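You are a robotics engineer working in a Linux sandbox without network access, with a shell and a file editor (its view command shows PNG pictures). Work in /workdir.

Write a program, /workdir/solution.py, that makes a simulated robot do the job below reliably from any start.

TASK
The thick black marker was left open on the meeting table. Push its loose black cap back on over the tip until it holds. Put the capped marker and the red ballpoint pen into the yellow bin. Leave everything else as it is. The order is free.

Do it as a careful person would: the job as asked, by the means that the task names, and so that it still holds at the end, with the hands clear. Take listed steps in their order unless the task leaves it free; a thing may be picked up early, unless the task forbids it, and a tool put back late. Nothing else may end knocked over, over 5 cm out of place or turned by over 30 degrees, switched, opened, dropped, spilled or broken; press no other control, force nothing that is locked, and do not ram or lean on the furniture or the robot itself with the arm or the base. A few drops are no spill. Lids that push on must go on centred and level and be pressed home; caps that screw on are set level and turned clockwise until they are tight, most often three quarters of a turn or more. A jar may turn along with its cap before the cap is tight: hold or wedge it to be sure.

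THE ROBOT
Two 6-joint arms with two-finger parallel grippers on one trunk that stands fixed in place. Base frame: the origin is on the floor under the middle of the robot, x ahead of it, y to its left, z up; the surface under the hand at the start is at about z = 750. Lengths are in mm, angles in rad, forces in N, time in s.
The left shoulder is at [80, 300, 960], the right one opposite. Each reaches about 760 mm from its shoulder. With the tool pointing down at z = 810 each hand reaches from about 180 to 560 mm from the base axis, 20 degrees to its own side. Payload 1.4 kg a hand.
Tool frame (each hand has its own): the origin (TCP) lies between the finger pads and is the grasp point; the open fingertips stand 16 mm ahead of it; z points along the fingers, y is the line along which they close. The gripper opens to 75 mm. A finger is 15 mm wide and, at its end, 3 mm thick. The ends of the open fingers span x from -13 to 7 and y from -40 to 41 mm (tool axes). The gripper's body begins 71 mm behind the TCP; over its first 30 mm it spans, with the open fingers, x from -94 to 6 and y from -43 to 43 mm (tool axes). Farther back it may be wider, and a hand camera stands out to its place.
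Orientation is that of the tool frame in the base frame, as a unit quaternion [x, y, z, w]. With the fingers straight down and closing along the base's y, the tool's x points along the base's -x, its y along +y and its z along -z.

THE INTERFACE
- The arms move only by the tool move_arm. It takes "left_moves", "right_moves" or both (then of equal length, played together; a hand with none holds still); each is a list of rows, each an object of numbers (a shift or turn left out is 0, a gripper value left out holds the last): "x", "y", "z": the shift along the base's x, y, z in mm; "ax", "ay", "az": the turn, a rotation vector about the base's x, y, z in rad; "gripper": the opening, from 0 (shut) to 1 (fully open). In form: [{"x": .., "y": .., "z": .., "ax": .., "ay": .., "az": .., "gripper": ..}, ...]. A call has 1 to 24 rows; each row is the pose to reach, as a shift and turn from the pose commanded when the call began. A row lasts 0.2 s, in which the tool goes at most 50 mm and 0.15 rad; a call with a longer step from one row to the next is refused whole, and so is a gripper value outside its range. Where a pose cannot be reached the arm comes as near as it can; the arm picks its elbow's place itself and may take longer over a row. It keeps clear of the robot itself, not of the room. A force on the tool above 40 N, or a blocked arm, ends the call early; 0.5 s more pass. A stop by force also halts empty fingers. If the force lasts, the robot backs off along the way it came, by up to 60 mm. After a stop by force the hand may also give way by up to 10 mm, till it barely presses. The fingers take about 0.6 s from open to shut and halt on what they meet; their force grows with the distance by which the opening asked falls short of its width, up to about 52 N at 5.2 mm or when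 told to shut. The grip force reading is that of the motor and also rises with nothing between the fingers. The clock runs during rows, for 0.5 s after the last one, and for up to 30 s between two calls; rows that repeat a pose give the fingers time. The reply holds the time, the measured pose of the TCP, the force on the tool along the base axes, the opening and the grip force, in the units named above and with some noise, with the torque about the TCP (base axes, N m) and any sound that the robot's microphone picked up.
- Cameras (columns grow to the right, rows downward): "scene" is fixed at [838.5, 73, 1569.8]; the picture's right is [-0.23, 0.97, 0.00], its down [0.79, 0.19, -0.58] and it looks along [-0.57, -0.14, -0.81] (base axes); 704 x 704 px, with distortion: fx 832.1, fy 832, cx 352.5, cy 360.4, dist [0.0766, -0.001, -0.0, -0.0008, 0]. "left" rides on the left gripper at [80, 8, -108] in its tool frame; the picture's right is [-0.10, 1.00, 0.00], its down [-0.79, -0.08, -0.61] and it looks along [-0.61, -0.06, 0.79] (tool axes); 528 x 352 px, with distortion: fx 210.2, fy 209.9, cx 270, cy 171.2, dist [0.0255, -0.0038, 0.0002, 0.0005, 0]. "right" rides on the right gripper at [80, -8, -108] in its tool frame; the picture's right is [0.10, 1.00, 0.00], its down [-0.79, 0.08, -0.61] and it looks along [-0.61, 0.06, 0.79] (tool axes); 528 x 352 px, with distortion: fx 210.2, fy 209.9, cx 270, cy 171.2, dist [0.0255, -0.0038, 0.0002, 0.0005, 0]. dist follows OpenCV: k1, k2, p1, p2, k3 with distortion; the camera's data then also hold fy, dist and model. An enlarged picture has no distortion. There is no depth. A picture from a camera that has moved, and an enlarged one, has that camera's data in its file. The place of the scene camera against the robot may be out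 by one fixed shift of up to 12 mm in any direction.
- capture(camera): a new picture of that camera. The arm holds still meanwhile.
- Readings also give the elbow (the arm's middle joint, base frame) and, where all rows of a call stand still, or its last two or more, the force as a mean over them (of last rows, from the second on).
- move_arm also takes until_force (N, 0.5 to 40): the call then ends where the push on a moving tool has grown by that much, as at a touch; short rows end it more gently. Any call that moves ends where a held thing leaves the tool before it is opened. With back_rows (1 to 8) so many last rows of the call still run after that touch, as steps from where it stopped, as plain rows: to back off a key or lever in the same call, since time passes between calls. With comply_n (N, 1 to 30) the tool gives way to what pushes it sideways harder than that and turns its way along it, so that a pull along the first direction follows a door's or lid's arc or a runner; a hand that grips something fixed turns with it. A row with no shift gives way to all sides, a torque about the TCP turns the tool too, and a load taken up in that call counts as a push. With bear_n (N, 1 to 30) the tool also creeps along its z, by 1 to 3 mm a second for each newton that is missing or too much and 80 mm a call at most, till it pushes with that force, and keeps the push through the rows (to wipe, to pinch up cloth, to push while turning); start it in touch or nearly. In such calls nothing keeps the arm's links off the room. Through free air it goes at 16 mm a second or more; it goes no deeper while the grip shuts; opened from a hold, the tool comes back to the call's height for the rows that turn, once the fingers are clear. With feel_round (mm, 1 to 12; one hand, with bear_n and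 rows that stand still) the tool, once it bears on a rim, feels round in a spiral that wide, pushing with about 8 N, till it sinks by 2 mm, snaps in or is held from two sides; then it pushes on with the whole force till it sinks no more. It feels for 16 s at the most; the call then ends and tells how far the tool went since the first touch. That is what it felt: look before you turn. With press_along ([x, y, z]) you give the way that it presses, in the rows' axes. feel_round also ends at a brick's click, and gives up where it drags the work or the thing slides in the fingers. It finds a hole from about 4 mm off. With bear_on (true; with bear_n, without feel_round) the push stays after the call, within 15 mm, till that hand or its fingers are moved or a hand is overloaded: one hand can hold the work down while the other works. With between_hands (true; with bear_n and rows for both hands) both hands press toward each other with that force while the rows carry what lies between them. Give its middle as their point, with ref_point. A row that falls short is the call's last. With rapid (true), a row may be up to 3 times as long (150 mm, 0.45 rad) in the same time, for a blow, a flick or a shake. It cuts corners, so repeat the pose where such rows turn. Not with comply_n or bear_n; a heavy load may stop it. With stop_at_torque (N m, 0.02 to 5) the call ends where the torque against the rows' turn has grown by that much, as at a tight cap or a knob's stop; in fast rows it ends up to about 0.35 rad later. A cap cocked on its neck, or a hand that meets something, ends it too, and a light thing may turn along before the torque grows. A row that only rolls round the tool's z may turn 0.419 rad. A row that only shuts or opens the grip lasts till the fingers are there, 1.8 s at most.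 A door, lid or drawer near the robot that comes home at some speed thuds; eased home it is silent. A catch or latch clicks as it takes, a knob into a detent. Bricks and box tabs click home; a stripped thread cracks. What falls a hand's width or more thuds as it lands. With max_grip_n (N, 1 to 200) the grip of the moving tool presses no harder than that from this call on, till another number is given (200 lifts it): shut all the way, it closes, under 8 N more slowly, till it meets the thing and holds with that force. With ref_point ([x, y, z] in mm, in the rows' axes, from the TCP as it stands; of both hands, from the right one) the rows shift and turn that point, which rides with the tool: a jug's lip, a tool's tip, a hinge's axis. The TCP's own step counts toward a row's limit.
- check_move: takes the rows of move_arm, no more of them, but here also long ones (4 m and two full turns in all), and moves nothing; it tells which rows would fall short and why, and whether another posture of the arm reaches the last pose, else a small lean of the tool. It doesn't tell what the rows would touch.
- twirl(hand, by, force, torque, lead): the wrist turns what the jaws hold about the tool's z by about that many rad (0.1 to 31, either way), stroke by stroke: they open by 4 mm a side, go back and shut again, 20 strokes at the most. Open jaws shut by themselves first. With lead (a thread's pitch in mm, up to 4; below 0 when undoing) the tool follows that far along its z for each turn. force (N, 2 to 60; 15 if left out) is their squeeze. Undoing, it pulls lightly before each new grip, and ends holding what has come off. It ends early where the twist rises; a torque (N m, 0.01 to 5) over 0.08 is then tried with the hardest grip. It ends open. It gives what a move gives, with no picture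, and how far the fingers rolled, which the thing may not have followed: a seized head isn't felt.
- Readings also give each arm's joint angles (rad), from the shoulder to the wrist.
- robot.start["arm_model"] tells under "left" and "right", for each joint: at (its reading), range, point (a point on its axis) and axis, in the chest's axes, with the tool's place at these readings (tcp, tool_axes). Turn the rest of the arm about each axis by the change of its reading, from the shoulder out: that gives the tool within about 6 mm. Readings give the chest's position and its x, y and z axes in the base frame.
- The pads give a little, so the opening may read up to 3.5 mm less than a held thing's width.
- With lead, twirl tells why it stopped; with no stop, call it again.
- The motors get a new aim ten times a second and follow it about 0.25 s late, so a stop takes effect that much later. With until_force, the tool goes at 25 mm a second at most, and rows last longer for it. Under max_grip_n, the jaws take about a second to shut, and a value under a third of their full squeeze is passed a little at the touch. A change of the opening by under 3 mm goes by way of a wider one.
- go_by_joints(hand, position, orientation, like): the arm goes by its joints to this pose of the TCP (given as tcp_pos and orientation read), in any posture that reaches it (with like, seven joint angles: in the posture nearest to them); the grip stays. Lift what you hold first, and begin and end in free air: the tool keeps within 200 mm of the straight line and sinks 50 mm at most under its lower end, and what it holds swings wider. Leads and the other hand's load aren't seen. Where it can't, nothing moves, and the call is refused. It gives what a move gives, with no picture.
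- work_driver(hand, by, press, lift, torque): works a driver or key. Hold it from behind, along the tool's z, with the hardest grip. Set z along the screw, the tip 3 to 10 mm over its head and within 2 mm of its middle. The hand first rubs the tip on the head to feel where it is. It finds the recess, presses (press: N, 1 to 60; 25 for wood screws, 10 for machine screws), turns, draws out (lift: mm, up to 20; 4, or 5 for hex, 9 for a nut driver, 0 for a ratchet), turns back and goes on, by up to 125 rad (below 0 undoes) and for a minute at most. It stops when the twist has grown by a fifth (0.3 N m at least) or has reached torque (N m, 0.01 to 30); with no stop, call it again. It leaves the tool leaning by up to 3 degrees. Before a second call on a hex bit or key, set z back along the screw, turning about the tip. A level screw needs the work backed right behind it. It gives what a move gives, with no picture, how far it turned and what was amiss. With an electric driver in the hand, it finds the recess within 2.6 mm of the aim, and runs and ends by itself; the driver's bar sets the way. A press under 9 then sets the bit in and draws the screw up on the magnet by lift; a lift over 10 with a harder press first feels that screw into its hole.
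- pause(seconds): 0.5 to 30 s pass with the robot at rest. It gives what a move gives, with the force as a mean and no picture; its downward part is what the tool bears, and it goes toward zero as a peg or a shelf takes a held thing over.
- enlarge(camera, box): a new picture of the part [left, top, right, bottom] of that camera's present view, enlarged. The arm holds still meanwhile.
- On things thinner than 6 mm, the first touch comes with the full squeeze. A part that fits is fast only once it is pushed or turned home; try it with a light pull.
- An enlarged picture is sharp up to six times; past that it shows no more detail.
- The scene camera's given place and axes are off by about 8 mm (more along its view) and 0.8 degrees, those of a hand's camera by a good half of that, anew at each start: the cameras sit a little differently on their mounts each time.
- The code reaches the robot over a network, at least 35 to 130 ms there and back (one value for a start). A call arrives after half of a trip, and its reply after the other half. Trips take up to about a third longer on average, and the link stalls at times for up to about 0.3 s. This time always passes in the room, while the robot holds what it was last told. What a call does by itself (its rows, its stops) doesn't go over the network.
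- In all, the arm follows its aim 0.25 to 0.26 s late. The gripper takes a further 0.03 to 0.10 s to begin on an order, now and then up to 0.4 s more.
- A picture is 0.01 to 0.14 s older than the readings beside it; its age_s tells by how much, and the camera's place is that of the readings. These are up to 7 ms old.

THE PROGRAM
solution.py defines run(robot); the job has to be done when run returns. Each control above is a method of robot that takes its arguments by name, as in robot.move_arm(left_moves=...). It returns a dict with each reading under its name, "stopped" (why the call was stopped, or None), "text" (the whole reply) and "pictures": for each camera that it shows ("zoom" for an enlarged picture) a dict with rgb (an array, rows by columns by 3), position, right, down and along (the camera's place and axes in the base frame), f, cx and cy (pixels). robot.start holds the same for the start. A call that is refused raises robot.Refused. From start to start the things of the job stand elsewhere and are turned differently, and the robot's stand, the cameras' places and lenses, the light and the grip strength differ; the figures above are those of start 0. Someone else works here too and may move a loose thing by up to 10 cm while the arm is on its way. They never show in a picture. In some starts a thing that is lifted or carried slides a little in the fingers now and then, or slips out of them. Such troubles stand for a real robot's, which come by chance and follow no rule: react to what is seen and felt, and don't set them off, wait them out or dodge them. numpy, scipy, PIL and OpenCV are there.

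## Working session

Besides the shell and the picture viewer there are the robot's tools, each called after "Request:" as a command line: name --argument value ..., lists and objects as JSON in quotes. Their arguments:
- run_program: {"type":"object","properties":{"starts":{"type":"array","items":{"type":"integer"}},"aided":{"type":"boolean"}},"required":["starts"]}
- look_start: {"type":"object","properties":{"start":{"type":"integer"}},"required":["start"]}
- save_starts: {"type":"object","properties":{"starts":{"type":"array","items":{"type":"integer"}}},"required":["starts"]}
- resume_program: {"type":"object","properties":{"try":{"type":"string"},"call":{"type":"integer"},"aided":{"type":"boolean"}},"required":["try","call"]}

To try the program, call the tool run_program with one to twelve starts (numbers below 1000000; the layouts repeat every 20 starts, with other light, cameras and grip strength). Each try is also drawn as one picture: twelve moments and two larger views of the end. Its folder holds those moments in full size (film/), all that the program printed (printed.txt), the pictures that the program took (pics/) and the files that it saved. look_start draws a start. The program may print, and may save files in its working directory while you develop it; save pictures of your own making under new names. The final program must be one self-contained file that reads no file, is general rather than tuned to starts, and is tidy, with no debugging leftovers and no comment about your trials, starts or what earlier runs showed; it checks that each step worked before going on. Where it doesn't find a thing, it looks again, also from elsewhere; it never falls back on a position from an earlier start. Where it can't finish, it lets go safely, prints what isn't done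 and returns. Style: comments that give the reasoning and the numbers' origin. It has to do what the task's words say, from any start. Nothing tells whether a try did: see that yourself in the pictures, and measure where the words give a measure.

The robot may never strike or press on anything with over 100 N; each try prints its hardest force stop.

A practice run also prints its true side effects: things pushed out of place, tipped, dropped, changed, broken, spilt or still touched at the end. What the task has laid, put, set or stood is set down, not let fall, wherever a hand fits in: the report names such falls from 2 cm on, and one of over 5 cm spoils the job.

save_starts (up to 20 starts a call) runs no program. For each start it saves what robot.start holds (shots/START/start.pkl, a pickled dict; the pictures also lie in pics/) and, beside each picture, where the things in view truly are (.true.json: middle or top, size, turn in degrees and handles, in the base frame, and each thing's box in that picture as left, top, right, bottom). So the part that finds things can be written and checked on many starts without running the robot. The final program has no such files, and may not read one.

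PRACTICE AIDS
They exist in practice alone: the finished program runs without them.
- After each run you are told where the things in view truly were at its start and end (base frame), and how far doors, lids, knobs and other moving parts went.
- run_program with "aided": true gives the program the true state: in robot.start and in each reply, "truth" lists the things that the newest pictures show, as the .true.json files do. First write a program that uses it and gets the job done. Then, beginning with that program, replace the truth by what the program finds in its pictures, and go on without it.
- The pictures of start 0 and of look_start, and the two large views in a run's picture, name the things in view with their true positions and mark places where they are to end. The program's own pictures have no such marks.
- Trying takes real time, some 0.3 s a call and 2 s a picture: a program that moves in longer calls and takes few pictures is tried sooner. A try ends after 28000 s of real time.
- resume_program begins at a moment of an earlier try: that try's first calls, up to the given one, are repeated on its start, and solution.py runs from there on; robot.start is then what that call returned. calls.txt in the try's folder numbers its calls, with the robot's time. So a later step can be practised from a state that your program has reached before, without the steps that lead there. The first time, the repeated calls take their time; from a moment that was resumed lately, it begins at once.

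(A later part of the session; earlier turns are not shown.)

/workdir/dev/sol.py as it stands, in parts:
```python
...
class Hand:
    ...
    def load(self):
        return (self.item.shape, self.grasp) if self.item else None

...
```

```bash
cd /workdir && wc runs/008_start0/printed.txt && cut -c1-200 runs/008_start0/printed.txt | head -230; ls runs/008_start0 runs/008_start0/pics | head -30
```

```text
  621  9922 58804 runs/008_start0/printed.txt
  0    0.0 recover
  0    0.0 find_bin
  1    0.0         fit_on_table yellow (0, 0) 0.88/0.92 [545.6  12.2 739.3] hd-98 el0 v [ -8.2  -5.3 -10.7   1.    0.4  -0.4]
  1    0.0         fit_on_table yellow (0, 0) 0.18/0.76 [579.9  21.  750.4] hd-35 el0 v [ 7.1 -3.4  0.4 -4.3  0.  -0.1]
  1    0.0         fit_on_table yellow (0, 0) 0.62/0.85 [552.3  35.3 741.2] hd81 el0 v [-6.5  5.9 -8.8 -1.6  0.4 -0.2]
  1    0.0         fit_on_table yellow (0, 0) 0.17/0.86 [554.6  27.1 750. ] hd152 el0 v [-4.2 -4.3  0.   3.6 -0.   0. ]
  1    0.0 overlook [546.  12. 799.] 190.0
  2    4.5   -> travel right [ 545.5 -139.7  922.3] hd90 lean44 off 4.4
  3    4.5         fit_on_table yellow (0, 0) 0.97/0.54 [562.3   4.6 750.5] hd-97 el0 v [16.7 -7.5 11.2  0.7  2.6 -0.8]
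  3    4.5         fit_on_table yellow (0, 0) 0.97/0.54 [562.5   6.9 753. ] hd-97 el0 v [ 0.2  2.3  2.5 -0.2  1.4 -0.8]
  3    4.5   -> find_bin [562.5   6.9 753. ] hd-97 el0 TRUE [564.0, 4.0, 805.0] yaw -98.0 tilt 0
  3    4.5 put_away pen
  3    4.5 find pen
  4    8.9   -> travel right [ 397.4 -294.1  879. ] hd179 lean1 off 7.8
  5    8.9         spot red (-74, 65) 0.90/1.00 [ 427.7 -179.5  755.1] hd19 el0 v [ 4.2  2.5  0.1  1.1  0.  -0. ]
  5    8.9         spot red (-74, 65) 0.54/1.00 [ 475.6 -162.   755.2] hd-160 el0 v [-7.4 -4.5  0.2 -4.  -0.1  0.1]
  5    8.9 overlook [ 428. -180.  755.]
  6   12.2   -> travel right [ 449.5 -222.2  861. ] hd120 lean13 off 5.5
  7   12.2         spot red (-74, 65) 0.85/1.00 [ 425.2 -187.3  754.6] hd19 el0 v [-1.8 -1.8 -0.4  1.4 -0.1  0. ]
  8   12.2         spot red (-74, 65) 0.88/1.00 [ 414.8 -190.7  754. ] hd-160 el0 v [ 1.8  1.8 -1.   1.2  0.  -0.5]
  8   12.2         fit_on_table red (-74, 65) 0.84/1.00 [ 415.1 -190.8  753.7] hd-160 el0 v [ 0.3 -0.1 -0.3 -0.   0.1 -0.4]
  8   12.2         fit_on_table red (-74, 65) 0.89/1.00 [ 425.4 -187.3  754.9] hd19 el0 v [ 0.2 -0.   0.4 -0.1 -0.   0. ]
  8   12.2         fit_on_table red (-74, 65) 0.89/1.00 [ 424.4 -187.6  754.4] hd19 el0 v [ 1.1  0.2  0.4  0.2  0.  -0.3]
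  8   12.2         fit_on_table red (-74, 65) 0.84/1.00 [ 415.9 -190.5  753.9] hd-160 el0 v [-0.9 -0.2 -0.7 -0.3 -0.1 -0. ]
  8   12.2   -> confirm True [ 425.4 -187.3  754.9] hd19 el0 TRUE [620.0, 645.0, 755.0] yaw 169.0 tilt 90
  8   12.2 pick pen right grasp [-13.4   0.   19.1] hd180 el25 lim 19
  9   17.8   -> travel right [ 407.8 -195.7  816.7] hd-161 lean23 off 5.4
 10   17.8         fit_on_table yellow (0, 0) 0.89/0.92 [570.6  14.4 748.5] hd-98 el0 v [ 2.4  2.1 -2.2  0.1 -0.2  0.2]
 11   17.8         fit_on_table red (-74, 65) 0.85/1.00 [ 424.3 -184.5  757.9] hd19 el0 v [-1.1  2.8  3.   0.6  0.7 -1.5]
 11   17.8   -> track [ 424.3 -184.5  757.9] hd19 el0 TRUE [620.0, 645.0, 755.0] yaw 169.0 tilt 90
 14   20.1         fit_on_table red (-74, 65) 0.00/0.00 [ 424.3 -184.5  757.9] hd19 el0 v [0. 0. 0. 0. 0. 0.]
Trying again: the pen is no longer where it was.
 14   20.1 recover
 15   21.4 put_away pen
 15   21.4 find pen
 15   21.4 overlook [ 424. -185.  750.]
 16   25.6   -> travel right [ 452.7 -225.2  859.7] hd120 lean13 off 9.8
 17   25.6         spot red (-74, 65) 0.87/1.00 [ 414.7 -191.6  755.5] hd-160 el0 v [ 1.7  0.9  0.5  1.2  0.1 -0. ]
 18   25.6         spot red (-74, 65) 0.89/1.00 [ 415.  -191.   754.2] hd-160 el0 v [ 2.   1.5 -0.8  1.1  0.  -0.5]
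 18   25.6         fit_on_table red (-74, 65) 0.84/1.00 [ 415.3 -191.1  754.2] hd-160 el0 v [ 0.4 -0.1 -0.  -0.1  0.1 -0.4]
 18   25.6         fit_on_table red (-74, 65) 0.84/1.00 [ 414.9 -191.1  754.5] hd-160 el0 v [ 0.2  0.5 -1.  -0.1  0.1 -0.6]
 18   25.6         fit_on_table red (-74, 65) 0.89/1.00 [ 424.3 -187.9  754.3] hd19 el0 v [ 0.9  0.2  0.1  0.3  0.  -0.4]
 18   25.6         fit_on_table red (-74, 65) 0.89/1.00 [ 424.5 -188.   755.4] hd19 el0 v [ 1.3  0.7 -0.1  0.2  0.1 -0.5]
 18   25.6   -> confirm True [ 424.3 -187.9  754.3] hd19 el0 TRUE [620.0, 645.0, 755.0] yaw 169.0 tilt 90
 18   25.6 pick pen right grasp [-34.2   0.   28.8] hd180 el25 lim 21
 19   31.9   -> travel right [ 382.7 -202.2  817.2] hd-161 lean23 off 3.8
 20   31.9         fit_on_table yellow (0, 0) 0.89/0.92 [570.7  14.2 748.4] hd-98 el0 v [ 2.5  1.9 -2.2  0.1 -0.2  0.2]
 21   31.9         fit_on_table red (-74, 65) 0.88/1.00 [ 423.7 -184.3  758.1] hd19 el0 v [-0.7  3.6  3.9  0.5  0.8 -1.6]
 21   31.9   -> track [ 423.7 -184.3  758.1] hd19 el0 TRUE [620.0, 645.0, 755.0] yaw 169.0 tilt 90
 25   35.3         fit_on_table red (-74, 65) 0.00/0.00 [ 423.7 -184.3  758.1] hd19 el0 v [0. 0. 0. 0. 0. 0.]
Trying again: the pen is no longer where it was.
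 25   35.3 recover
 26   36.6 put_away pen
 26   36.6 find pen
 26   36.6 overlook [ 424. -184.  750.]
 27   40.8   -> travel right [ 450.  -222.9  857.7] hd120 lean13 off 7.6
 28   40.8         spot red (-74, 65) 0.87/1.00 [ 414.9 -191.6  755.4] hd-160 el0 v [ 1.9  0.9  0.4  1.1  0.1 -0. ]
 29   40.8         spot red (-74, 65) 0.87/1.00 [ 415.3 -191.1  754.4] hd-161 el0 v [ 2.3  1.4 -0.6  0.9  0.  -0.5]
 29   40.8         fit_on_table red (-74, 65) 0.82/1.00 [ 415.7 -191.1  754.2] hd-161 el0 v [ 0.3 -0.  -0.1 -0.   0.  -0.4]
 29   40.8         fit_on_table red (-74, 65) 0.82/1.00 [ 415.3 -191.2  754.5] hd-161 el0 v [ 0.4  0.5 -0.9 -0.2  0.  -0.5]
 29   40.8         fit_on_table red (-74, 65) 0.89/1.00 [ 425.  -188.   754.8] hd19 el0 v [ 1.2  0.2  0.5  0.4  0.  -0.3]
 29   40.8         fit_on_table red (-74, 65) 0.89/1.00 [ 424.8 -188.1  755.5] hd19 el0 v [ 1.4  0.6  0.   0.1  0.1 -0.4]
 29   40.8   -> confirm True [ 425.  -188.   754.8] hd19 el0 TRUE [620.0, 645.0, 755.0] yaw 169.0 tilt 90
 29   40.8 pick pen right grasp [-34.2   0.   28.8] hd180 el25 lim 21
 30   46.4   -> travel right [ 384.3 -203.6  817.4] hd-161 lean23 off 4.2
 31   46.4         fit_on_table yellow (0, 0) 0.89/0.92 [570.5  14.3 748.5] hd-98 el0 v [ 2.3  2.  -2.2  0.1 -0.2  0.2]
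 32   46.4         fit_on_table red (-74, 65) 0.88/1.00 [ 423.4 -184.5  758.2] hd19 el0 v [-1.6  3.6  3.4  0.7  0.8 -1.5]
 32   46.4   -> track [ 423.4 -184.5  758.2] hd19 el0 TRUE [620.0, 645.0, 755.0] yaw 169.0 tilt 90
 35   48.8         fit_on_table red (-74, 65) 0.00/0.00 [ 423.4 -184.5  758.2] hd19 el0 v [0. 0. 0. 0. 0. 0.]
Trying again: the pen is no longer where it was.
 35   48.8 recover
 36   50.1 put_away pen
 36   50.1 find pen
 36   50.1 overlook [ 423. -184.  750.]
 37   54.3   -> travel right [ 448.8 -225.9  857.4] hd120 lean13 off 6.5
 38   54.3         spot red (-74, 65) 0.86/1.00 [ 425.3 -187.6  754.5] hd19 el0 v [ 1.8  1.4 -0.5  1.3 -0.1 -0. ]
 39   54.3         spot red (-74, 65) 0.89/1.00 [ 414.9 -191.   754.1] hd-160 el0 v [ 1.9  1.5 -0.9  1.  -0.  -0.6]
 39   54.3         spot red (-74, 65) 0.52/1.00 [ 444.7 -181.1  754.9] hd-161 el0 v [-17.3  -6.1  -0.1  -5.4  -0.1   0.2]
 39   54.3         fit_on_table red (-74, 65) 0.85/1.00 [ 415.3 -191.   753.8] hd-160 el0 v [ 0.3 -0.1 -0.3  0.   0.1 -0.4]
 39   54.3         fit_on_table red (-74, 65) 0.54/1.00 [ 443.  -181.7  754.7] hd-161 el0 v [-1.7 -0.6 -0.2 -0.1 -0.2  0.4]
 39   54.3         fit_on_table red (-74, 65) 0.90/1.00 [ 425.4 -187.7  754.8] hd19 el0 v [ 0.1 -0.1  0.4 -0.  -0.   0. ]
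 39   54.3         fit_on_table red (-74, 65) 0.89/1.00 [ 424.6 -187.9  754.5] hd19 el0 v [ 1.1  0.1  0.4  0.3  0.  -0.3]
 39   54.3         fit_on_table red (-74, 65) 0.54/1.00 [ 452.7 -178.4  755.9] hd19 el0 v [-0.6 -0.2  1.   0.9  0.1  0.2]
 39   54.3         fit_on_table red (-74, 65) 0.85/1.00 [ 415.9 -190.7  753.8] hd-160 el0 v [-0.8 -0.2 -0.7 -0.2 -0.1 -0.1]
 39   54.3   -> confirm True [ 425.4 -187.7  754.8] hd19 el0 TRUE [620.0, 645.0, 755.0] yaw 169.0 tilt 90
 39   54.3 pick pen right grasp [-34.2   0.   28.8] hd180 el25 lim 21
 40   59.8   -> travel right [ 386.4 -200.4  816.9] hd-161 lean23 off 5.1
 41   59.8         fit_on_table yellow (0, 0) 0.89/0.92 [570.6  14.3 748.4] hd-98 el0 v [ 2.4  2.1 -2.2  0.1 -0.2  0.2]
 42   59.8         fit_on_table red (-74, 65) 0.88/1.00 [ 424.4 -184.2  758.4] hd20 el0 v [-1.   3.5  3.6  0.8  0.6 -1.4]
 42   59.8   -> track [ 424.4 -184.2  758.4] hd20 el0 TRUE [620.0, 645.0, 755.0] yaw 169.0 tilt 90
 45   62.3         fit_on_table red (-74, 65) 0.00/0.00 [ 424.4 -184.2  758.4] hd20 el0 v [0. 0. 0. 0. 0. 0.]
Trying again: the pen is no longer where it was.
 45   62.3 recover
 46   63.6 put_away pen
 46   63.6 find pen
 46   63.6 overlook [ 424. -184.  750.]
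 47   67.8   -> travel right [ 451.7 -224.5  856.3] hd121 lean13 off 6.3
 48   67.8         spot red (-74, 65) 0.87/1.00 [ 414.5 -191.8  755.1] hd-160 el0 v [ 1.5  0.7  0.1  1.1  0.  -0.1]
 49   67.8         spot red (-74, 65) 0.92/1.00 [ 424.8 -187.8  754.3] hd19 el0 v [ 1.3  1.2 -0.7  1.3 -0.2 -0.2]
 49   67.8         fit_on_table red (-74, 65) 0.89/1.00 [ 424.9 -187.9  754. ] hd19 el0 v [ 0.1 -0.1 -0.2 -0.  -0.2 -0.1]
 49   67.8         fit_on_table red (-74, 65) 0.83/1.00 [ 415.  -191.4  754.3] hd-161 el0 v [ 0.5  0.4 -0.8 -0.2  0.  -0.5]
 49   67.8         fit_on_table red (-74, 65) 0.83/1.00 [ 415.8 -191.1  754. ] hd-161 el0 v [-0.5 -0.4 -0.3 -0.3 -0.1 -0.1]
 49   67.8         fit_on_table red (-74, 65) 0.89/1.00 [ 424.1 -188.2  754.5] hd19 el0 v [ 1.1  0.6 -0.6  0.1 -0.  -0.5]
 49   67.8   -> confirm True [ 424.9 -187.9  754. ] hd19 el0 TRUE [620.0, 645.0, 755.0] yaw 169.0 tilt 90
 49   67.8 pick pen right grasp [-34.2   0.   28.8] hd180 el25 lim 21
 50   73.3   -> travel right [ 383.3 -202.4  818.4] hd-162 lean23 off 2.4
 51   73.3         fit_on_table yellow (0, 0) 0.89/0.92 [570.6  14.3 748.4] hd-98 el0 v [ 2.4  2.  -2.3  0.1 -0.2  0.2]
 52   73.3         fit_on_table red (-74, 65) 0.88/1.00 [ 423.8 -184.1  757.9] hd19 el0 v [-1.1  3.8  3.9  0.7  0.8 -1.6]
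 52   73.3   -> track [ 423.8 -184.1  757.9] hd19 el0 TRUE [620.0, 645.0, 755.0] yaw 169.0 tilt 90
 55   75.8         fit_on_table red (-74, 65) 0.00/0.00 [ 423.8 -184.1  757.9] hd19 el0 v [0. 0. 0. 0. 0. 0.]
Trying again: the pen is no longer where it was.
 55   75.8 recover
 56   77.1 put_away pen
 56   77.1 find pen
 56   77.1 overlook [ 424. -184.  750.]
 57   81.3   -> travel right [ 449.8 -222.1  858.9] hd120 lean13 off 8.8
 58   81.3         spot red (-74, 65) 0.87/1.00 [ 414.8 -191.5  755.4] hd-160 el0 v [ 1.8  1.   0.4  1.   0.1 -0. ]
 59   81.3         spot red (-74, 65) 0.88/1.00 [ 415.4 -190.9  754.1] hd-161 el0 v [ 2.4  1.6 -0.9  1.  -0.1 -0.5]
 59   81.3         fit_on_table red (-74, 65) 0.83/1.00 [ 415.6 -191.   753.8] hd-161 el0 v [ 0.3 -0.1 -0.3 -0.  -0.  -0.3]
 59   81.3         fit_on_table red (-74, 65) 0.83/1.00 [ 415.3 -191.   754.3] hd-161 el0 v [ 0.5  0.5 -1.1 -0.1  0.  -0.5]
 59   81.3         fit_on_table red (-74, 65) 0.89/1.00 [ 424.9 -187.9  754.4] hd19 el0 v [ 1.   0.1  0.3  0.3 -0.  -0.3]
 59   81.3         fit_on_table red (-74, 65) 0.89/1.00 [ 424.7 -188.   755.4] hd19 el0 v [ 1.4  0.6 -0.   0.2  0.1 -0.5]
 59   81.3   -> confirm True [ 424.9 -187.9  754.4] hd19 el0 TRUE [620.0, 645.0, 755.0] yaw 169.0 tilt 90
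 59   81.3 pick pen right grasp [-34.2   0.   28.8] hd180 el25 lim 21
 60   87.0   -> travel right [ 385.  -202.7  816.7] hd-161 lean23 off 4.4
 61   87.0         fit_on_table yellow (0, 0) 0.89/0.92 [570.7  14.4 748.4] hd-98 el0 v [ 2.5  2.1 -2.2  0.1 -0.2  0.2]
 62   87.0         fit_on_table red (-74, 65) 0.88/1.00 [ 423.7 -184.3  758. ] hd19 el0 v [-1.2  3.5  3.6  0.8  0.8 -1.7]
 62   87.0   -> track [ 423.7 -184.3  758. ] hd19 el0 TRUE [620.0, 645.0, 755.0] yaw 169.0 tilt 90
 66   90.4         fit_on_table red (-74, 65) 0.00/0.00 [ 423.7 -184.3  758. ] hd19 el0 v [0. 0. 0. 0. 0. 0.]
Trying again: the pen is no longer where it was.
Not done: the pen is not in the bin.
 66   90.4 recover
 67   91.7 put_cap_on
 67   91.7 find marker
 68   93.7   -> travel right [ 402.6 -296.   888. ] hd-178 lean1 off 7.0
 69   93.7         spot black (-68, 68.0) 0.93/1.00 [372.3 163.7 758.4] hd-65 el0 v [-3.1 -4.  -0.   0.9 -0.   0. ]
 69   93.7         spot black (-68, 68.0) 0.86/1.00 [ 423.3 -177.9  758.3] hd-160 el0 v [-4.  -4.1 -0.1  1.9 -0.   0. ]
 69   93.7         spot black (-68, 68.0) 0.73/1.00 [525.7 207.6 758.4] hd103 el0 v [-0.4 -2.2 -0.  -4.3 -0.  -0. ]
 69   93.7 overlook [372. 164. 758.]
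 70   97.1   -> travel left [407.5 199.7 862.1] hd-135 lean14 off 3.7
 71   97.1         spot black (-68, 68.0) 0.95/1.00 [373.3 145.  756.8] hd-63 el0 v [-5.6  1.8 -1.6  2.1  0.6 -0.2]
 71   97.1         spot black (-68, 68.0) 0.61/0.88 [503.2 213.2 758.2] hd97 el0 v [-2.4 -2.9 -0.2  1.1 -0.2  0.2]
 71   97.1         spot black (-68, 68.0) 0.57/1.00 [348.6 194.6 758.4] hd117 el0 v [-5.4  4.6 -0.  -2.9 -0.   0. ]
 72   97.1         spot black (-68, 68.0) 0.96/1.00 [371.1 146.1 754.3] hd-64 el0 v [-4.3 -4.1 -4.1  2.   0.2 -1.5]
 72   97.1         fit_on_table black (-68, 68.0) 0.96/1.00 [372.  146.9 753.4] hd-64 el0 v [ 0.9  0.8 -1.   0.  -0.3 -1. ]
 72   97.1         fit_on_table black (-68, 68.0) 0.95/1.00 [372.  146.4 753.9] hd-64 el0 v [-1.3  1.4 -2.9 -0.1  0.  -1. ]
 72   97.1         fit_on_table black (-68, 68.0) 0.29/1.00 [371.8 146.1 752.8] hd114 el0 v [ 0.7  0.1 -1.6 -1.8  0.6 -0.5]
 72   97.1         fit_on_table black (-68, 68.0) 0.27/1.00 [375.4 146.8 756.8] hd114 el0 v [ 2.1  1.8 -0.1 -1.4  0.4 -0.6]
 72   97.1   -> confirm True [372.  146.9 753.4] hd-64 el0 TRUE [369.0, 152.0, 758.0] yaw -97.0 tilt 90
 72   97.1 pick marker left grasp [-2.   0.   7.6] hd180 el0 lim 99
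 73  102.3   -> travel left [368.5 148.5 809.7] hd116 lean1 off 6.8
 74  102.3         fit_on_table yellow (0, 0) 0.89/0.92 [569.6  13.  748.9] hd-98 el0 v [ 1.3  0.7 -1.7  0.1 -0.1  0.1]
 75  102.3         fit_on_table black (-68, 68.0) 0.85/1.00 [367.9 142.6 754.1] hd-64 el0 v [-4.1 -4.3  0.8 -0.3 -1.1 -0.7]
 75  102.3   -> track [367.9 142.6 754.1] hd-64 el0 TRUE [369.0, 152.0, 758.0] yaw -97.0 tilt 90
 79  105.8         fit_on_table black (-68, 68.0) 0.85/1.00 [367.  143.5 753.9] hd-64 el0 v [-0.9  0.9 -0.2  0.2 -1.6 -0.7]
 79  105.8   -> track [367.  143.5 753.9] hd-64 el0 TRUE [369.0, 152.0, 758.0] yaw -97.0 tilt 90
 83  110.6    !! move_arm stopped in row 6 (left hand): the force on the tool changed by as much as was asked; the commanded pose now lies on the row's line, as far along as the tool got []
 83  110.6   -> touch_down [367.2 144.7 766.3] hd115 lean0 vs goal [ 1.1 -0.6  4.8]
 84  111.8   -> grip left 15.8
 86  113.6         fit_in_air black (-68, 68.0) 0.97/0.68 [366.1 145.8 801.7] hd-63 el3 v [-1.   0.5  0.4 -2.1  0.7]
 86  113.6   -> check_grasp left True grasp [-0.8  0.5 12. ] hd179 el-3 held [366.1 145.8 801.7] hd-63 el3 TRUE [368.0, 153.0, 805.0] yaw 149.0 tilt 91
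 86  113.6 lay_down left .
 87  116.7   -> travel left [292.1 159.  834.2] hd79 lean2 off 9.2
 89  120.0   -> touch_down [290.9 158.6 767. ] hd79 lean3 vs goal [ 1.4 -1.6 -3.4]
 89  120.0 let_go left 0.0
 90  121.2   -> grip left 29.8
 91  122.9   -> let_go [287.  161.4 810. ] hd79 lean4
 91  122.9 find marker
 91  122.9 overlook [291. 158. 750.]
 92  125.0   -> travel left [294.1 110.4 855.9] hd89 lean14 off 5.5
 93  125.0         spot black (-68, 68.0) 0.90/0.93 [290.2 157.4 756.4] hd-101 el0 v [ 0.1 -4.2 -2.   0.3 -1.1  0. ]
 93  125.0         spot black (-68, 68.0) 0.53/0.49 [497.2 176.2 758.2] hd45 el0 v [ 3.2 -5.2 -0.2 -2.1 -0.2  0.2]
 94  125.0         spot black (-68, 68.0) 0.90/0.96 [289.5 159.8 753.8] hd-101 el0 v [-0.6 -1.9 -4.6  0.6 -2.  -0.1]
 94  125.0         fit_on_table black (-68, 68.0) 0.90/0.96 [289.5 158.5 751.8] hd-101 el0 v [-0.  -1.3 -2.  -0.  -1.2 -0.1]
 94  125.0         fit_on_table black (-68, 68.0) 0.90/0.96 [289.8 158.6 752.9] hd-101 el0 v [-0.4  1.1 -3.5  0.2 -1.3  0.1]
 94  125.0         fit_on_table black (-68, 68.0) 0.35/1.00 [287.9 157.6 753.7] hd80 el0 v [-1.6 -2.2 -0.1  1.8 -0.6  0.4]
 94  125.0         fit_on_table black (-68, 68.0) 0.37/0.98 [288.9 156.6 756.7] hd80 el0 v [-1.3 -0.9  0.3  1.9 -0.1  0.4]
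 94  125.0   -> confirm True [289.8 158.6 752.9] hd-101 el0 TRUE [296.0, 169.0, 759.0] yaw -13.0 tilt 90
 94  125.0 pick marker left grasp [-15.6  -0.    4.3] hd0 el22 lim 99
 96  132.9   -> travel left [289.7 145.1 823.7] hd-101 lean21 off 6.5
 97  132.9         fit_on_table yellow (0, 0) 0.89/0.92 [569.3  13.6 748.7] hd-98 el0 v [ 1.   1.3 -2.   0.1 -0.1  0.1]
 98  132.9         fit_on_table black (-68, 68.0) 0.97/0.22 [299.1 168.4 752.1] hd-101 el0 v [ 9.4  9.9 -0.8  0.4 -0.8  0.1]
Trying again: the marker is no longer where it was.
 98  132.9 recover
 98  132.9 put_cap_on
 98  132.9 find marker
 98  132.9 overlook [290. 159. 750.]
 99  134.7   -> travel left [296.8 201.8 845.5] hd-104 lean16 off 8.3
100  134.7         spot black (-68, 68.0) 0.64/0.92 [526.3 203.2 758.5] hd111 el0 v [ 5.7 -3.6  0.1 -2.3  0.2 -0. ]
100  134.7         spot black (-68, 68.0) 0.61/0.67 [539.5 145.7 758.5] hd113 el0 v [ 4.9 -1.6  0.1 -0.5  0.  -0.1]
100  134.7         spot black (-68, 68.0) 0.42/1.00 [469.1 147.6 758.2] hd-144 el0 v [-5.  -8.2 -0.2 -0.3 -0.1  0.3]
100  134.7 overlook [526. 203. 758.]
101  137.9   -> travel left [528.3 250.4 865.1] hd-90 lean14 off 5.9
102  137.9         spot black (-68, 68.0) 0.67/0.90 [527.8 196.2 758.3] hd105 el0 v [ 1.7 -3.  -0.1 -2.2 -0.  -0. ]
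102  137.9         spot black (-68, 68.0) 0.56/0.63 [324.  176.6 758.6] hd89 el0 v [-5.  -7.9  0.2 -0.3 -0.2  0.3]
102  137.9         spot black (-68, 68.0) 0.53/1.00 [500.2 275.1 758.4] hd-74 el0 v [-2.7 -1.7  0.  -2.5  0.   0.1]
103  137.9         spot black (-68, 68.0) 0.64/0.92 [527.8 196.8 758.5] hd105 el0 v [ 1.6 -2.5  0.1 -2.3 -0.  -0. ]
103  137.9         spot black (-68, 68.0) 0.52/0.66 [537.2 144.5 758.2] hd104 el0 v [ 0.5  1.2 -0.2 -3.8  0.1 -0. ]
103  137.9         fit_on_table black (-68, 68.0) 0.48/0.92 [527.7 196.5 758.1] hd105 el0 v [-0.  -0.2 -0.3  0.   0.  -0. ]
103  137.9         fit_on_table black (-68, 68.0) 0.48/0.66 [537.1 144.5 758.1] hd104 el0 v [-0.1  0.1 -0.2 -0.2  0.1  0. ]
103  137.9         fit_on_table black (-68, 68.0) 0.47/0.92 [527.8 196.3 758. ] hd105 el0 v [-0.   0.1 -0.2 -0.   0.1  0. ]
103  137.9         fit_on_table black (-68, 68.0) 0.36/0.98 [526.7 197.6 758.4] hd-78 el0 v [-1.   0.8 -0.1 -4.   0.3  0.3]
103  137.9         fit_on_table black (-68, 68.0) 0.40/0.43 [537.2 143.6 758.4] hd-78 el0 v [ 0.  -0.9  0.2 -2.3 -0.3 -0. ]
103  137.9         fit_on_table black (-68, 68.0) 0.36/0.97 [526.8 197.  758.2] hd-78 el0 v [-1.   0.8 -0.1 -4.   0.3  0.3]
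103  137.9   -> confirm False [289.8 158.6 752.9] hd-101 el0 TRUE [296.0, 169.0, 759.0] yaw -13.0 tilt 90
103  137.9 overlook [539. 146. 758.]
104  139.9   -> travel left [539.9 197.5 861.5] hd-89 lean14 off 4.5
105  139.9         spot black (-68, 68.0) 0.81/0.46 [308.  159.4 757.6] hd-100 el0 v [-10.1   1.3  -0.8   1.3   0.1  -0.8]
105  139.9         spot black (-68, 68.0) 0.66/1.00 [525.8 196.4 758.4] hd104 el0 v [ 3.1  0.6  0.  -3.3  0.  -0. ]
105  139.9         spot black (-68, 68.0) 0.49/1.00 [334.5 189.8 758.4] hd112 el0 v [-0.6 -3.   0.  -1.5 -0.1  0. ]
106  139.9         spot black (-68, 68.0) 0.65/1.00 [525.4 196.7 758.5] hd105 el0 v [ 2.8  1.   0.1 -3.   0.1 -0. ]
106  139.9         spot black (-68, 68.0) 0.50/0.88 [517.2 180.1 758.4] hd-74 el0 v [-10.2   8.4   0.   -2.3   0.1   0.2]
106  139.9         fit_on_table black (-68, 68.0) 0.47/1.00 [525.4 196.8 758.6] hd105 el0 v [0.  0.1 0.1 0.  0.1 0. ]
106  139.9         fit_on_table black (-68, 68.0) 0.35/0.88 [517.  180.1 758.4] hd-74 el0 v [-0.2 -0.1  0.   0.  -0.   0.1]
106  139.9         fit_on_table black (-68, 68.0) 0.47/1.00 [525.6 196.6 758.6] hd104 el0 v [-0.1  0.3  0.1  0.2  0.1  0.1]
106  139.9         fit_on_table black (-68, 68.0) 0.40/1.00 [524.5 198.5 758.9] hd-78 el0 v [-1.   1.8  0.3 -3.6  0.5  0.3]
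106  139.9         fit_on_table black (-68, 68.0) 0.41/0.80 [518.1 179.1 758.4] hd101 el0 v [ 0.9 -1.   0.  -3.7 -0.3 -0.2]
106  139.9         fit_on_table black (-68, 68.0) 0.40/1.00 [524.6 198.3 758.9] hd-78 el0 v [-1.2  2.   0.5 -3.2  0.7  0.4]
106  139.9   -> confirm False [289.8 158.6 752.9] hd-101 el0 TRUE [296.0, 169.0, 759.0] yaw -13.0 tilt 90
107  144.6   -> travel left [398.9 301.1 877.1] hd-179 lean0 off 9.0
108  144.6         spot black (-68, 68.0) 0.87/1.00 [300.5 179.7 758.7] hd-102 el0 v [-3.6  0.5  0.3 -0.4  0.   0.1]
108  144.6         spot black (-68, 68.0) 0.86/1.00 [ 423.2 -177.8  758.4] hd-160 el0 v [-4.1 -4.  -0.   2.  -0.   0. ]
108  144.6         spot black (-68, 68.0) 0.73/1.00 [525.9 207.6 758.4] hd103 el0 v [-0.2 -2.2 -0.  -4.4 -0.  -0. ]
108  144.6 overlook [ 423. -178.  758.]
109  148.3   -> travel right [ 445.8 -221.1  859.9] hd120 lean14 off 2.3
110  148.3         spot black (-68, 68.0) 0.82/1.00 [ 417.1 -187.   758.8] hd-159 el0 v [-3.1 -2.6  0.4  2.4  0.   0.2]
110  148.3         spot black (-68, 68.0) 0.65/1.00 [ 743.4 -163.2  758.2] hd-175 el0 v [-3.   3.2 -0.2 -1.3 -0.   0.6]
110  148.3         spot black (-68, 68.0) 0.61/0.51 [ 700.6 -120.4  758.2] hd125 el0 v [-4.7  0.2 -0.2 -0.7  0.   0.4]
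111  148.3         spot black (-68, 68.0) 0.76/1.00 [ 416.7 -186.7  756.9] hd-159 el0 v [-7.1 -2.3 -1.5  2.6 -0.3  0.1]
111  148.3         fit_on_table black (-68, 68.0) 0.58/1.00 [ 416.5 -187.3  756.5] hd-158 el0 v [-0.2 -0.6 -0.4  0.4 -0.1 -0.2]
runs/008_start0:
calls.txt
film
film.png
pics
printed.txt
rec.pkl
solution.py

runs/008_start0/pics:
000_left.json
000_left.png
000_right.json
000_right.png
000_scene.json
000_scene.png
001_scene.json
001_scene.png
003_right.json
003_right.png
006_scene.json
006_scene.png
008_right.json
008_right.png
009_zoom.json
009_zoom.png
012_scene.json
012_scene.png
013_zoom.json
013_zoom.png
```

```bash
cd /workdir && cut -c1-170 runs/008_start0/printed.txt | sed -n '230,621p' | grep -v 'fit_on_table\|spot ' | head -220
```

```text
111  148.3   -> confirm False [289.8 158.6 752.9] hd-101 el0 TRUE [296.0, 169.0, 759.0] yaw -13.0 tilt 90
111  148.3 overlook [ 743. -163.  758.]
112  152.3   -> travel right [ 678.5 -271.7  855.2] hd59 lean44 off 3.0
114  152.3   -> confirm False [289.8 158.6 752.9] hd-101 el0 TRUE [296.0, 169.0, 759.0] yaw -13.0 tilt 90
115  152.3   -> confirm False [289.8 158.6 752.9] hd-101 el0 TRUE [296.0, 169.0, 759.0] yaw -13.0 tilt 90
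115  152.3 overlook [ 701. -120.  758.]
116  155.0   -> travel right [ 622.6 -260.2  888.4] hd59 lean45 off 5.4
118  155.0   -> confirm False [289.8 158.6 752.9] hd-101 el0 TRUE [296.0, 169.0, 759.0] yaw -13.0 tilt 90
119  155.0   -> confirm False [289.8 158.6 752.9] hd-101 el0 TRUE [296.0, 169.0, 759.0] yaw -13.0 tilt 90
119  155.0 overlook [350.   0. 750.]
120  160.8   -> travel right [ 397.  -299.8  886.7] hd179 lean0 off 2.2
121  163.8   -> travel left [374.2  45.9 856.9] hd-120 lean13 off 7.4
122  163.8 overlook [350. 200. 750.]
123  166.7   -> travel left [372.7 236.8 844.5] hd-119 lean16 off 8.1
124  166.7 overlook [ 350. -200.  750.]
125  170.1   -> travel left [398.4 305.2 884.2] hd-179 lean0 off 2.5
126  172.1   -> travel right [ 391.4 -226.   855.1] hd150 lean14 off 4.5
128  172.1   -> confirm False [289.8 158.6 752.9] hd-101 el0 TRUE [296.0, 169.0, 759.0] yaw -13.0 tilt 90
128  172.1 overlook [260. 100. 750.]
129  174.8   -> travel right [ 399.  -296.5  879.9] hd-179 lean0 off 5.7
130  177.2   -> travel left [310.1  99.5 858.6] hd179 lean13 off 7.9
132  177.2   -> confirm True [292.4 159.9 753.3] hd-101 el0 TRUE [296.0, 169.0, 759.0] yaw -13.0 tilt 90
132  177.2 pick marker left grasp [-15.6  -0.    4.3] hd0 el22 lim 99
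133  181.4   -> travel left [288.2 149.2 812.8] hd-100 lean22 off 5.9
135  181.4   -> track [297.5 166.1 753.8] hd-101 el0 TRUE [296.0, 169.0, 759.0] yaw -13.0 tilt 90
138  183.9   -> track [296.9 166.3 754.1] hd-101 el0 TRUE [296.0, 169.0, 759.0] yaw -13.0 tilt 90
140  186.6    !! move_arm stopped in row 5 (left hand): the force on the tool changed by as much as was asked; the commanded pose now lies on the row's line, as far along
140  186.6   -> touch_down [293.4 153.7 771.4] hd-101 lean22 vs goal [-0.9  0.   7.5]
141  187.8   -> grip left 15.9
143  189.5         fit_in_air black (-68, 68.0) 0.94/0.61 [293.2 167.  806.6] hd-101 el0 v [ 0.9  0.2 -1.4  0.9  0.5]
143  189.5   -> check_grasp left True grasp [-17.7   0.1  10. ] hd0 el22 held [293.2 167.  806.6] hd-101 el0 TRUE [294.0, 170.0, 810.0] yaw 153.0 tilt 90
143  189.5 find cap
144  193.4   -> travel left [401.2 301.5 889.5] hd179 lean1 off 5.1
145  193.4 overlook [357. -39. 771.]
146  196.7   -> travel right [383.3 -81.9 876.9] hd120 lean14 off 5.5
148  196.7   -> confirm False None TRUE [351.0, -50.0, 771.0] yaw -90.0 tilt 0
148  196.7 overlook [ 418. -175.  759.]
149  199.2   -> travel right [ 438.3 -217.6  857.9] hd119 lean15 off 4.0
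151  199.2   -> confirm False None TRUE [351.0, -50.0, 771.0] yaw -90.0 tilt 0
151  199.2 overlook [ 378. -185.  759.]
152  201.1   -> travel right [ 403.5 -224.6  855.4] hd119 lean15 off 5.4
154  201.1   -> confirm False None TRUE [351.0, -50.0, 771.0] yaw -90.0 tilt 0
154  201.1 overlook [ 723. -166.  759.]
155  204.8   -> travel right [ 640.2 -305.2  900.8] hd61 lean44 off 7.4
157  204.8   -> confirm False None TRUE [351.0, -50.0, 771.0] yaw -90.0 tilt 0
158  204.8   -> confirm False None TRUE [351.0, -50.0, 771.0] yaw -90.0 tilt 0
158  204.8 overlook [707. -93. 771.]
161  217.2   -> travel right [566.2 -11.5 902.4] hd-29 lean45 off 3.2
163  217.2   -> confirm False None TRUE [351.0, -50.0, 771.0] yaw -90.0 tilt 0
163  217.2 overlook [776.  79. 759.]
327  347.5   -> travel right [520.3 -98.2 924.2] hd-153 lean14 off 181.1
328  347.5 overlook [520. 293. 759.]
329  352.3   -> travel right [515.7 112.  928.2] hd105 lean40 off 39.6
331  352.3   -> confirm False None TRUE [351.0, -50.0, 771.0] yaw -90.0 tilt 0
332  352.3   -> confirm False None TRUE [351.0, -50.0, 771.0] yaw -90.0 tilt 0
333  352.3   -> confirm False None TRUE [351.0, -50.0, 771.0] yaw -90.0 tilt 0
333  352.3 overlook [350.   0. 750.]
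334  356.5   -> travel right [374.9 -35.2 856.9] hd119 lean15 off 8.6
336  356.5   -> confirm False None TRUE [351.0, -50.0, 771.0] yaw -90.0 tilt 0
337  356.5   -> confirm False None TRUE [351.0, -50.0, 771.0] yaw -90.0 tilt 0
337  356.5 overlook [350. 200. 750.]
338  359.8   -> travel right [400.  111.9 881.7] hd120 lean29 off 5.1
339  359.8 overlook [512. 248. 759.]
340  361.5   -> travel right [468.8 122.9 905. ] hd100 lean29 off 50.9
342  361.5   -> confirm False None TRUE [351.0, -50.0, 771.0] yaw -90.0 tilt 0
343  361.5   -> confirm False None TRUE [351.0, -50.0, 771.0] yaw -90.0 tilt 0
344  361.5   -> confirm False None TRUE [351.0, -50.0, 771.0] yaw -90.0 tilt 0
344  361.5 overlook [260. 100. 750.]
345  364.9   -> travel right [295.2  66.3 845.8] hd133 lean15 off 5.5
346  364.9 overlook [516. 189. 759.]
348  373.6   -> travel right [437.9 181.2 845.2] hd-4 lean29 off 10.0
350  373.6   -> confirm False None TRUE [351.0, -50.0, 771.0] yaw -90.0 tilt 0
350  373.6 overlook [ 260. -100.  750.]
Trying again: the right hand has no free way.
350  373.6 recover
350  373.6 put_cap_on
350  373.6 find cap
Trying again: the right hand has no free way.
350  373.6 recover
350  373.6 put_cap_on
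350  373.6 find cap
Trying again: the right hand has no free way.
350  373.6 recover
350  373.6 put_cap_on
350  373.6 find cap
Trying again: the right hand has no free way.
350  373.6 recover
350  373.6 put_cap_on
350  373.6 find cap
Trying again: the right hand has no free way.
Not done: the cap is not on the marker.
350  373.6 recover
350  373.6 put_away marker
350  373.6    place_in_bin left [-25.9  45.5  17. ] hd169 el-4 room 4.9
350  373.6    place_in_bin left [-25.9  45.5  17. ] hd169 el-4 room 4.9
350  373.6 lay_down left .
Trying again: the right hand has no free way.
350  373.6 recover
350  373.6 put_away marker
350  373.6    place_in_bin left [-25.9  45.5  17. ] hd169 el-4 room 4.9
350  373.6    place_in_bin left [-25.9  45.5  17. ] hd169 el-4 room 4.9
350  373.6 lay_down left .
Trying again: the right hand has no free way.
350  373.6 recover
350  373.6 put_away marker
350  373.6    place_in_bin left [-25.9  45.5  17. ] hd169 el-4 room 4.9
350  373.6    place_in_bin left [-25.9  45.5  17. ] hd169 el-4 room 4.9
350  373.6 lay_down left .
Trying again: the right hand has no free way.
350  373.6 recover
350  373.6 put_away marker
350  373.6    place_in_bin left [-25.9  45.5  17. ] hd169 el-4 room 4.9
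350  373.6    place_in_bin left [-25.9  45.5  17. ] hd169 el-4 room 4.9
350  373.6 lay_down left .
Trying again: the right hand has no free way.
350  373.6 recover
350  373.6 put_away marker
350  373.6    place_in_bin left [-25.9  45.5  17. ] hd169 el-4 room 4.9
350  373.6    place_in_bin left [-25.9  45.5  17. ] hd169 el-4 room 4.9
350  373.6 lay_down left .
Trying again: the right hand has no free way.
350  373.6 recover
350  373.6 put_away marker
350  373.6    place_in_bin left [-25.9  45.5  17. ] hd169 el-4 room 4.9
350  373.6    place_in_bin left [-25.9  45.5  17. ] hd169 el-4 room 4.9
350  373.6 lay_down left .
Trying again: the right hand has no free way.
Not done: the marker is not in the bin.
Traceback (most recent call last):
  File "solution.py", line 1676, in run
    try: globals().get("_experiment", _run)(_Rec(robot))
         ~~~~~~~~~~~~~~~~~~~~~~~~~~~~~~~~~~^^^^^^^^^^^^^
  File "solution.py", line 1593, in run
    Job(robot).work()
    ~~~~~~~~~~~~~~~^^
  File "solution.py", line 1589, in work
    self.park(hand)
    ~~~~~~~~~^^^^^^
  File "solution.py", line 883, in park
    self.travel(hand, hand.home)
    ~~~~~~~~~~~^^^^^^^^^^^^^^^^^
  File "solution.py", line 1638, in g
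    r = f(s, *a, **k)
  File "solution.py", line 874, in travel
    raise Setback(f"the {hand.name} hand has no free way")
<run_path>.Setback: the right hand has no free way
350  373.6 END real 721 cpu 44
```

View /workdir/runs/008_start0/film.png

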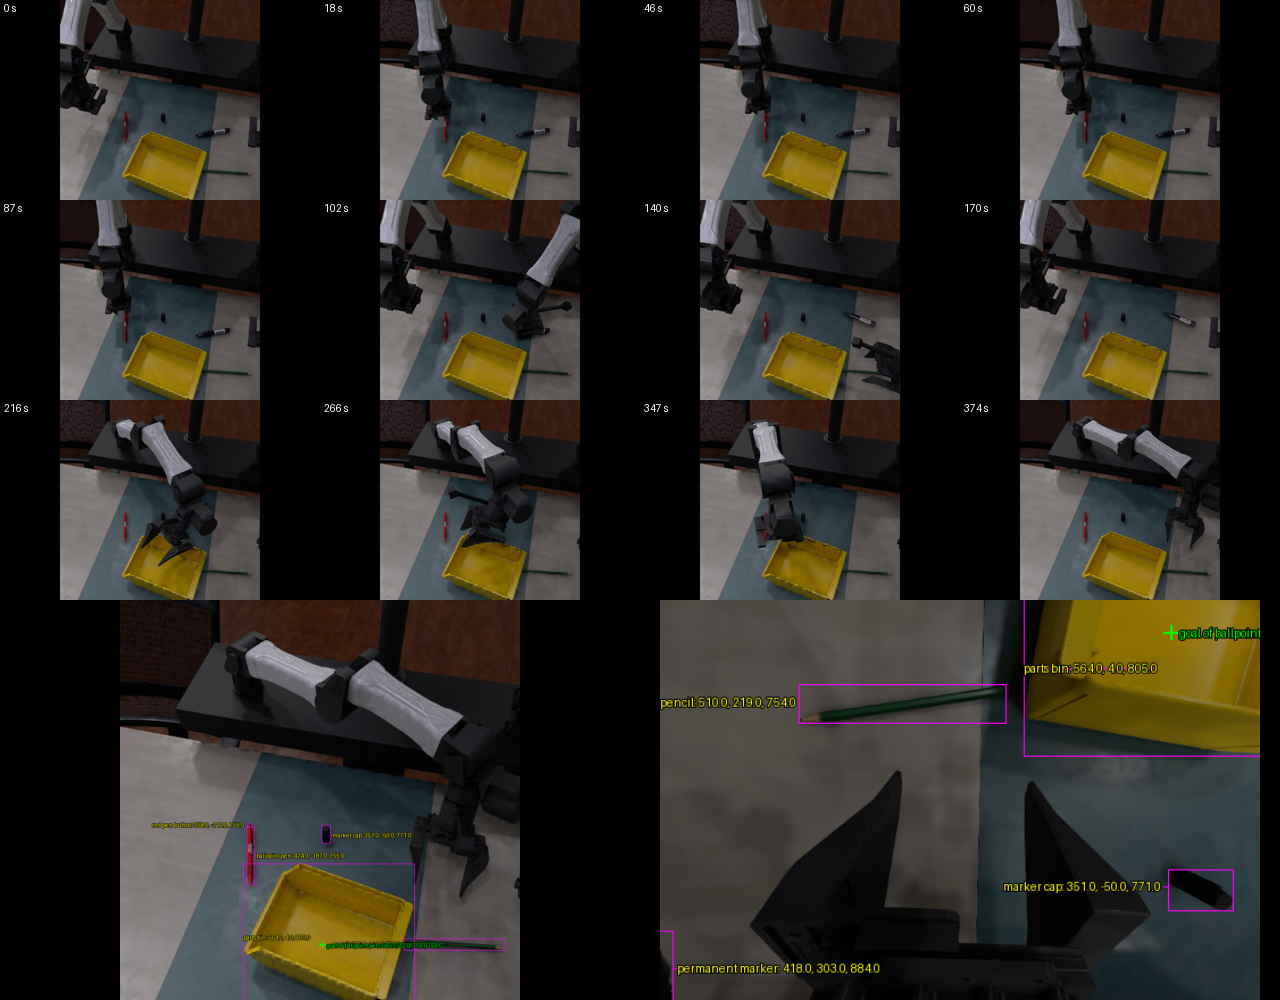

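```bash
cd /workdir && head -20 runs/008_start0/calls.txt | cut -c1-200; python3 - <<'E'
import pickle,glob
L=pickle.load(open('runs/008_start0/rec.pkl','rb'))
print(len(L), sum(1 for n,k,r in L[1:] if r.get('pictures')), len(glob.glob('runs/008_start0/pics/*.png')))
for n,k,r in L[:14]: print(n, list((r.get('pictures') or {}).keys()))
print(L[2][2]['text'][:1500])
print(L[8][2]['pictures'])
E
grep -n -A14 'overlook \[357' runs/008_start0/printed.txt | cut -c1-170 | head -30
```

```text
1 0.3 s capture
2 4.5 s move_arm
3 4.6 s capture
4 8.9 s move_arm
5 8.9 s capture
6 12.2 s move_arm
7 12.5 s capture
8 12.7 s enlarge
9 17.8 s move_arm
10 17.8 s capture
11 17.9 s enlarge
12 19.2 s move_arm
13 20.1 s move_arm
14 20.2 s enlarge
15 21.4 s move_arm
16 25.6 s move_arm
17 25.7 s capture
18 25.9 s enlarge
19 31.9 s move_arm
20 32.0 s capture
351 96 99
start ['scene', 'right', 'left']
capture ['scene']
move_arm []
capture ['right']
move_arm []
capture ['scene']
move_arm []
capture ['right']
enlarge ['zoom']
move_arm []
capture ['scene']
enlarge ['zoom']
move_arm []
move_arm []
time: 4.5
left_tcp_pos: [398.2, 303.5, 885.8]
left_orientation: [-0.001, 1.0, 0.004, 0.003]
left_contact_force: [0.2, 0.0, 0.3]
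left_moment: [0.0, 0.02, 0.02]
left_finger_gap: 74.6
left_gripper_force: 0.1
left_joint angles: [-0.005, 0.466, 0.0, 1.625, 1.045, 1.58, -0.003]
left_elbow: [195.9, 302.8, 1197.6]
right_tcp_pos: [545.5, -139.7, 922.3]
right_orientation: [0.653, 0.655, 0.271, -0.264]
right_contact_force: [-6.7, -0.6, -0.3]
right_moment: [-0.08, -0.08, 0.02]
right_finger_gap: 74.9
right_gripper_force: 0.0
right_joint angles: [0.024, 0.932, 0.0, 1.012, 1.162, 0.794, 1.607]
right_elbow: [290.1, -295.5, 1114.5]
right joints allow a turn about the tool's z of: [0.349, -1.047]
chest position: [-0.1, 0.1, 959.9]
chest axes: [[1.0, 0.0, 0.0], [0.0, 1.0, 0.0], [0.0, 0.0, 1.0]]
{'zoom': {'position': array([ 415.6, -180.8,  984.9]), 'right': array([0.8067, 0.5906, 0.0224]), 'down': array([ 0.5323, -0.7426,  0.4066]), 'along': array([ 0.2567, -0.3161, -0.9133]), 'f': 569.5, 'cx': 293.4, 'cy': 396.3, 'age_s': 0.03, 'rgb': None}}
322:145  193.4 overlook [357. -39. 771.]
323-146  196.7   -> travel right [383.3 -81.9 876.9] hd120 lean14 off 5.5
324-147  196.7         spot black (-21, 21.0) 0.84/1.00 [350.5 -42.6 770.6] hd0 el-90 v [-6.5 -0.6 -0.4 -0.  -0.1  0.3]
325-147  196.7         spot black (-21, 21.0) 0.82/1.00 [ 417.8 -175.5  758.8] hd20 el0 v [ 4.8  3.  -0.2 20.8  0.3 -0.2]
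326-147  196.7         spot black (-21, 21.0) 0.78/0.58 [ 378.4 -185.2  759.2] hd-164 el0 v [-3.1 -6.7  0.2 30.5 -0.6  0.3]
327-148  196.7         spot black (-21, 21.0) 0.70/1.00 [349.7 -41.5 767.5] hd0 el-90 v [-7.3  0.5 -3.5 -0.  -0.9 -0.3]
328-148  196.7         spot black (-21, 21.0) 0.52/1.00 [359.3 -51.3 759.6] hd140 el0 v [-1.2 -2.3  0.6  5.2 -0.1  0.1]
329-148  196.7         spot black (-21, 21.0) 0.44/0.60 [338.5 -39.  759.2] hd-22 el0 v [ -1.   -0.5   0.2 -22.6   0.    0.1]
330-148  196.7         fit_on_table black (-21, 21.0) 0.58/1.00 [349.1 -41.6 764.3] hd0 el-90 v [-0.6 -0.1 -3.3 -0.  -0.8 -0.5]
331-148  196.7         fit_on_table black (-21, 21.0) 0.29/1.00 [359.1 -51.5 760. ] hd140 el0 v [-0.1 -0.2  0.4 -0.1 -0.   0.1]
332-148  196.7         fit_on_table black (-21, 21.0) 0.30/0.65 [340.  -39.7 759.4] hd-22 el0 v [ 1.5 -0.7  0.1  0.  -0.2 -0.4]
333-148  196.7         fit_on_table black (-21, 21.0) 0.46/1.00 [350.1 -42.4 769.5] hd0 el-90 v [-0.5  0.2 -1.1  0.  -0.2 -0.1]
334-148  196.7         fit_on_table black (-21, 21.0) 0.29/1.00 [359.  -51.4 759.6] hd-39 el0 v [-0.2 -0.  -0.   0.6 -0.1 -0. ]
335-148  196.7         fit_on_table black (-21, 21.0) 0.34/0.59 [338.4 -39.  759.5] hd157 el0 v [-0.1 -0.   0.2  0.   0.1  0.1]
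336-148  196.7   -> confirm False None TRUE [351.0, -50.0, 771.0] yaw -90.0 tilt 0
```

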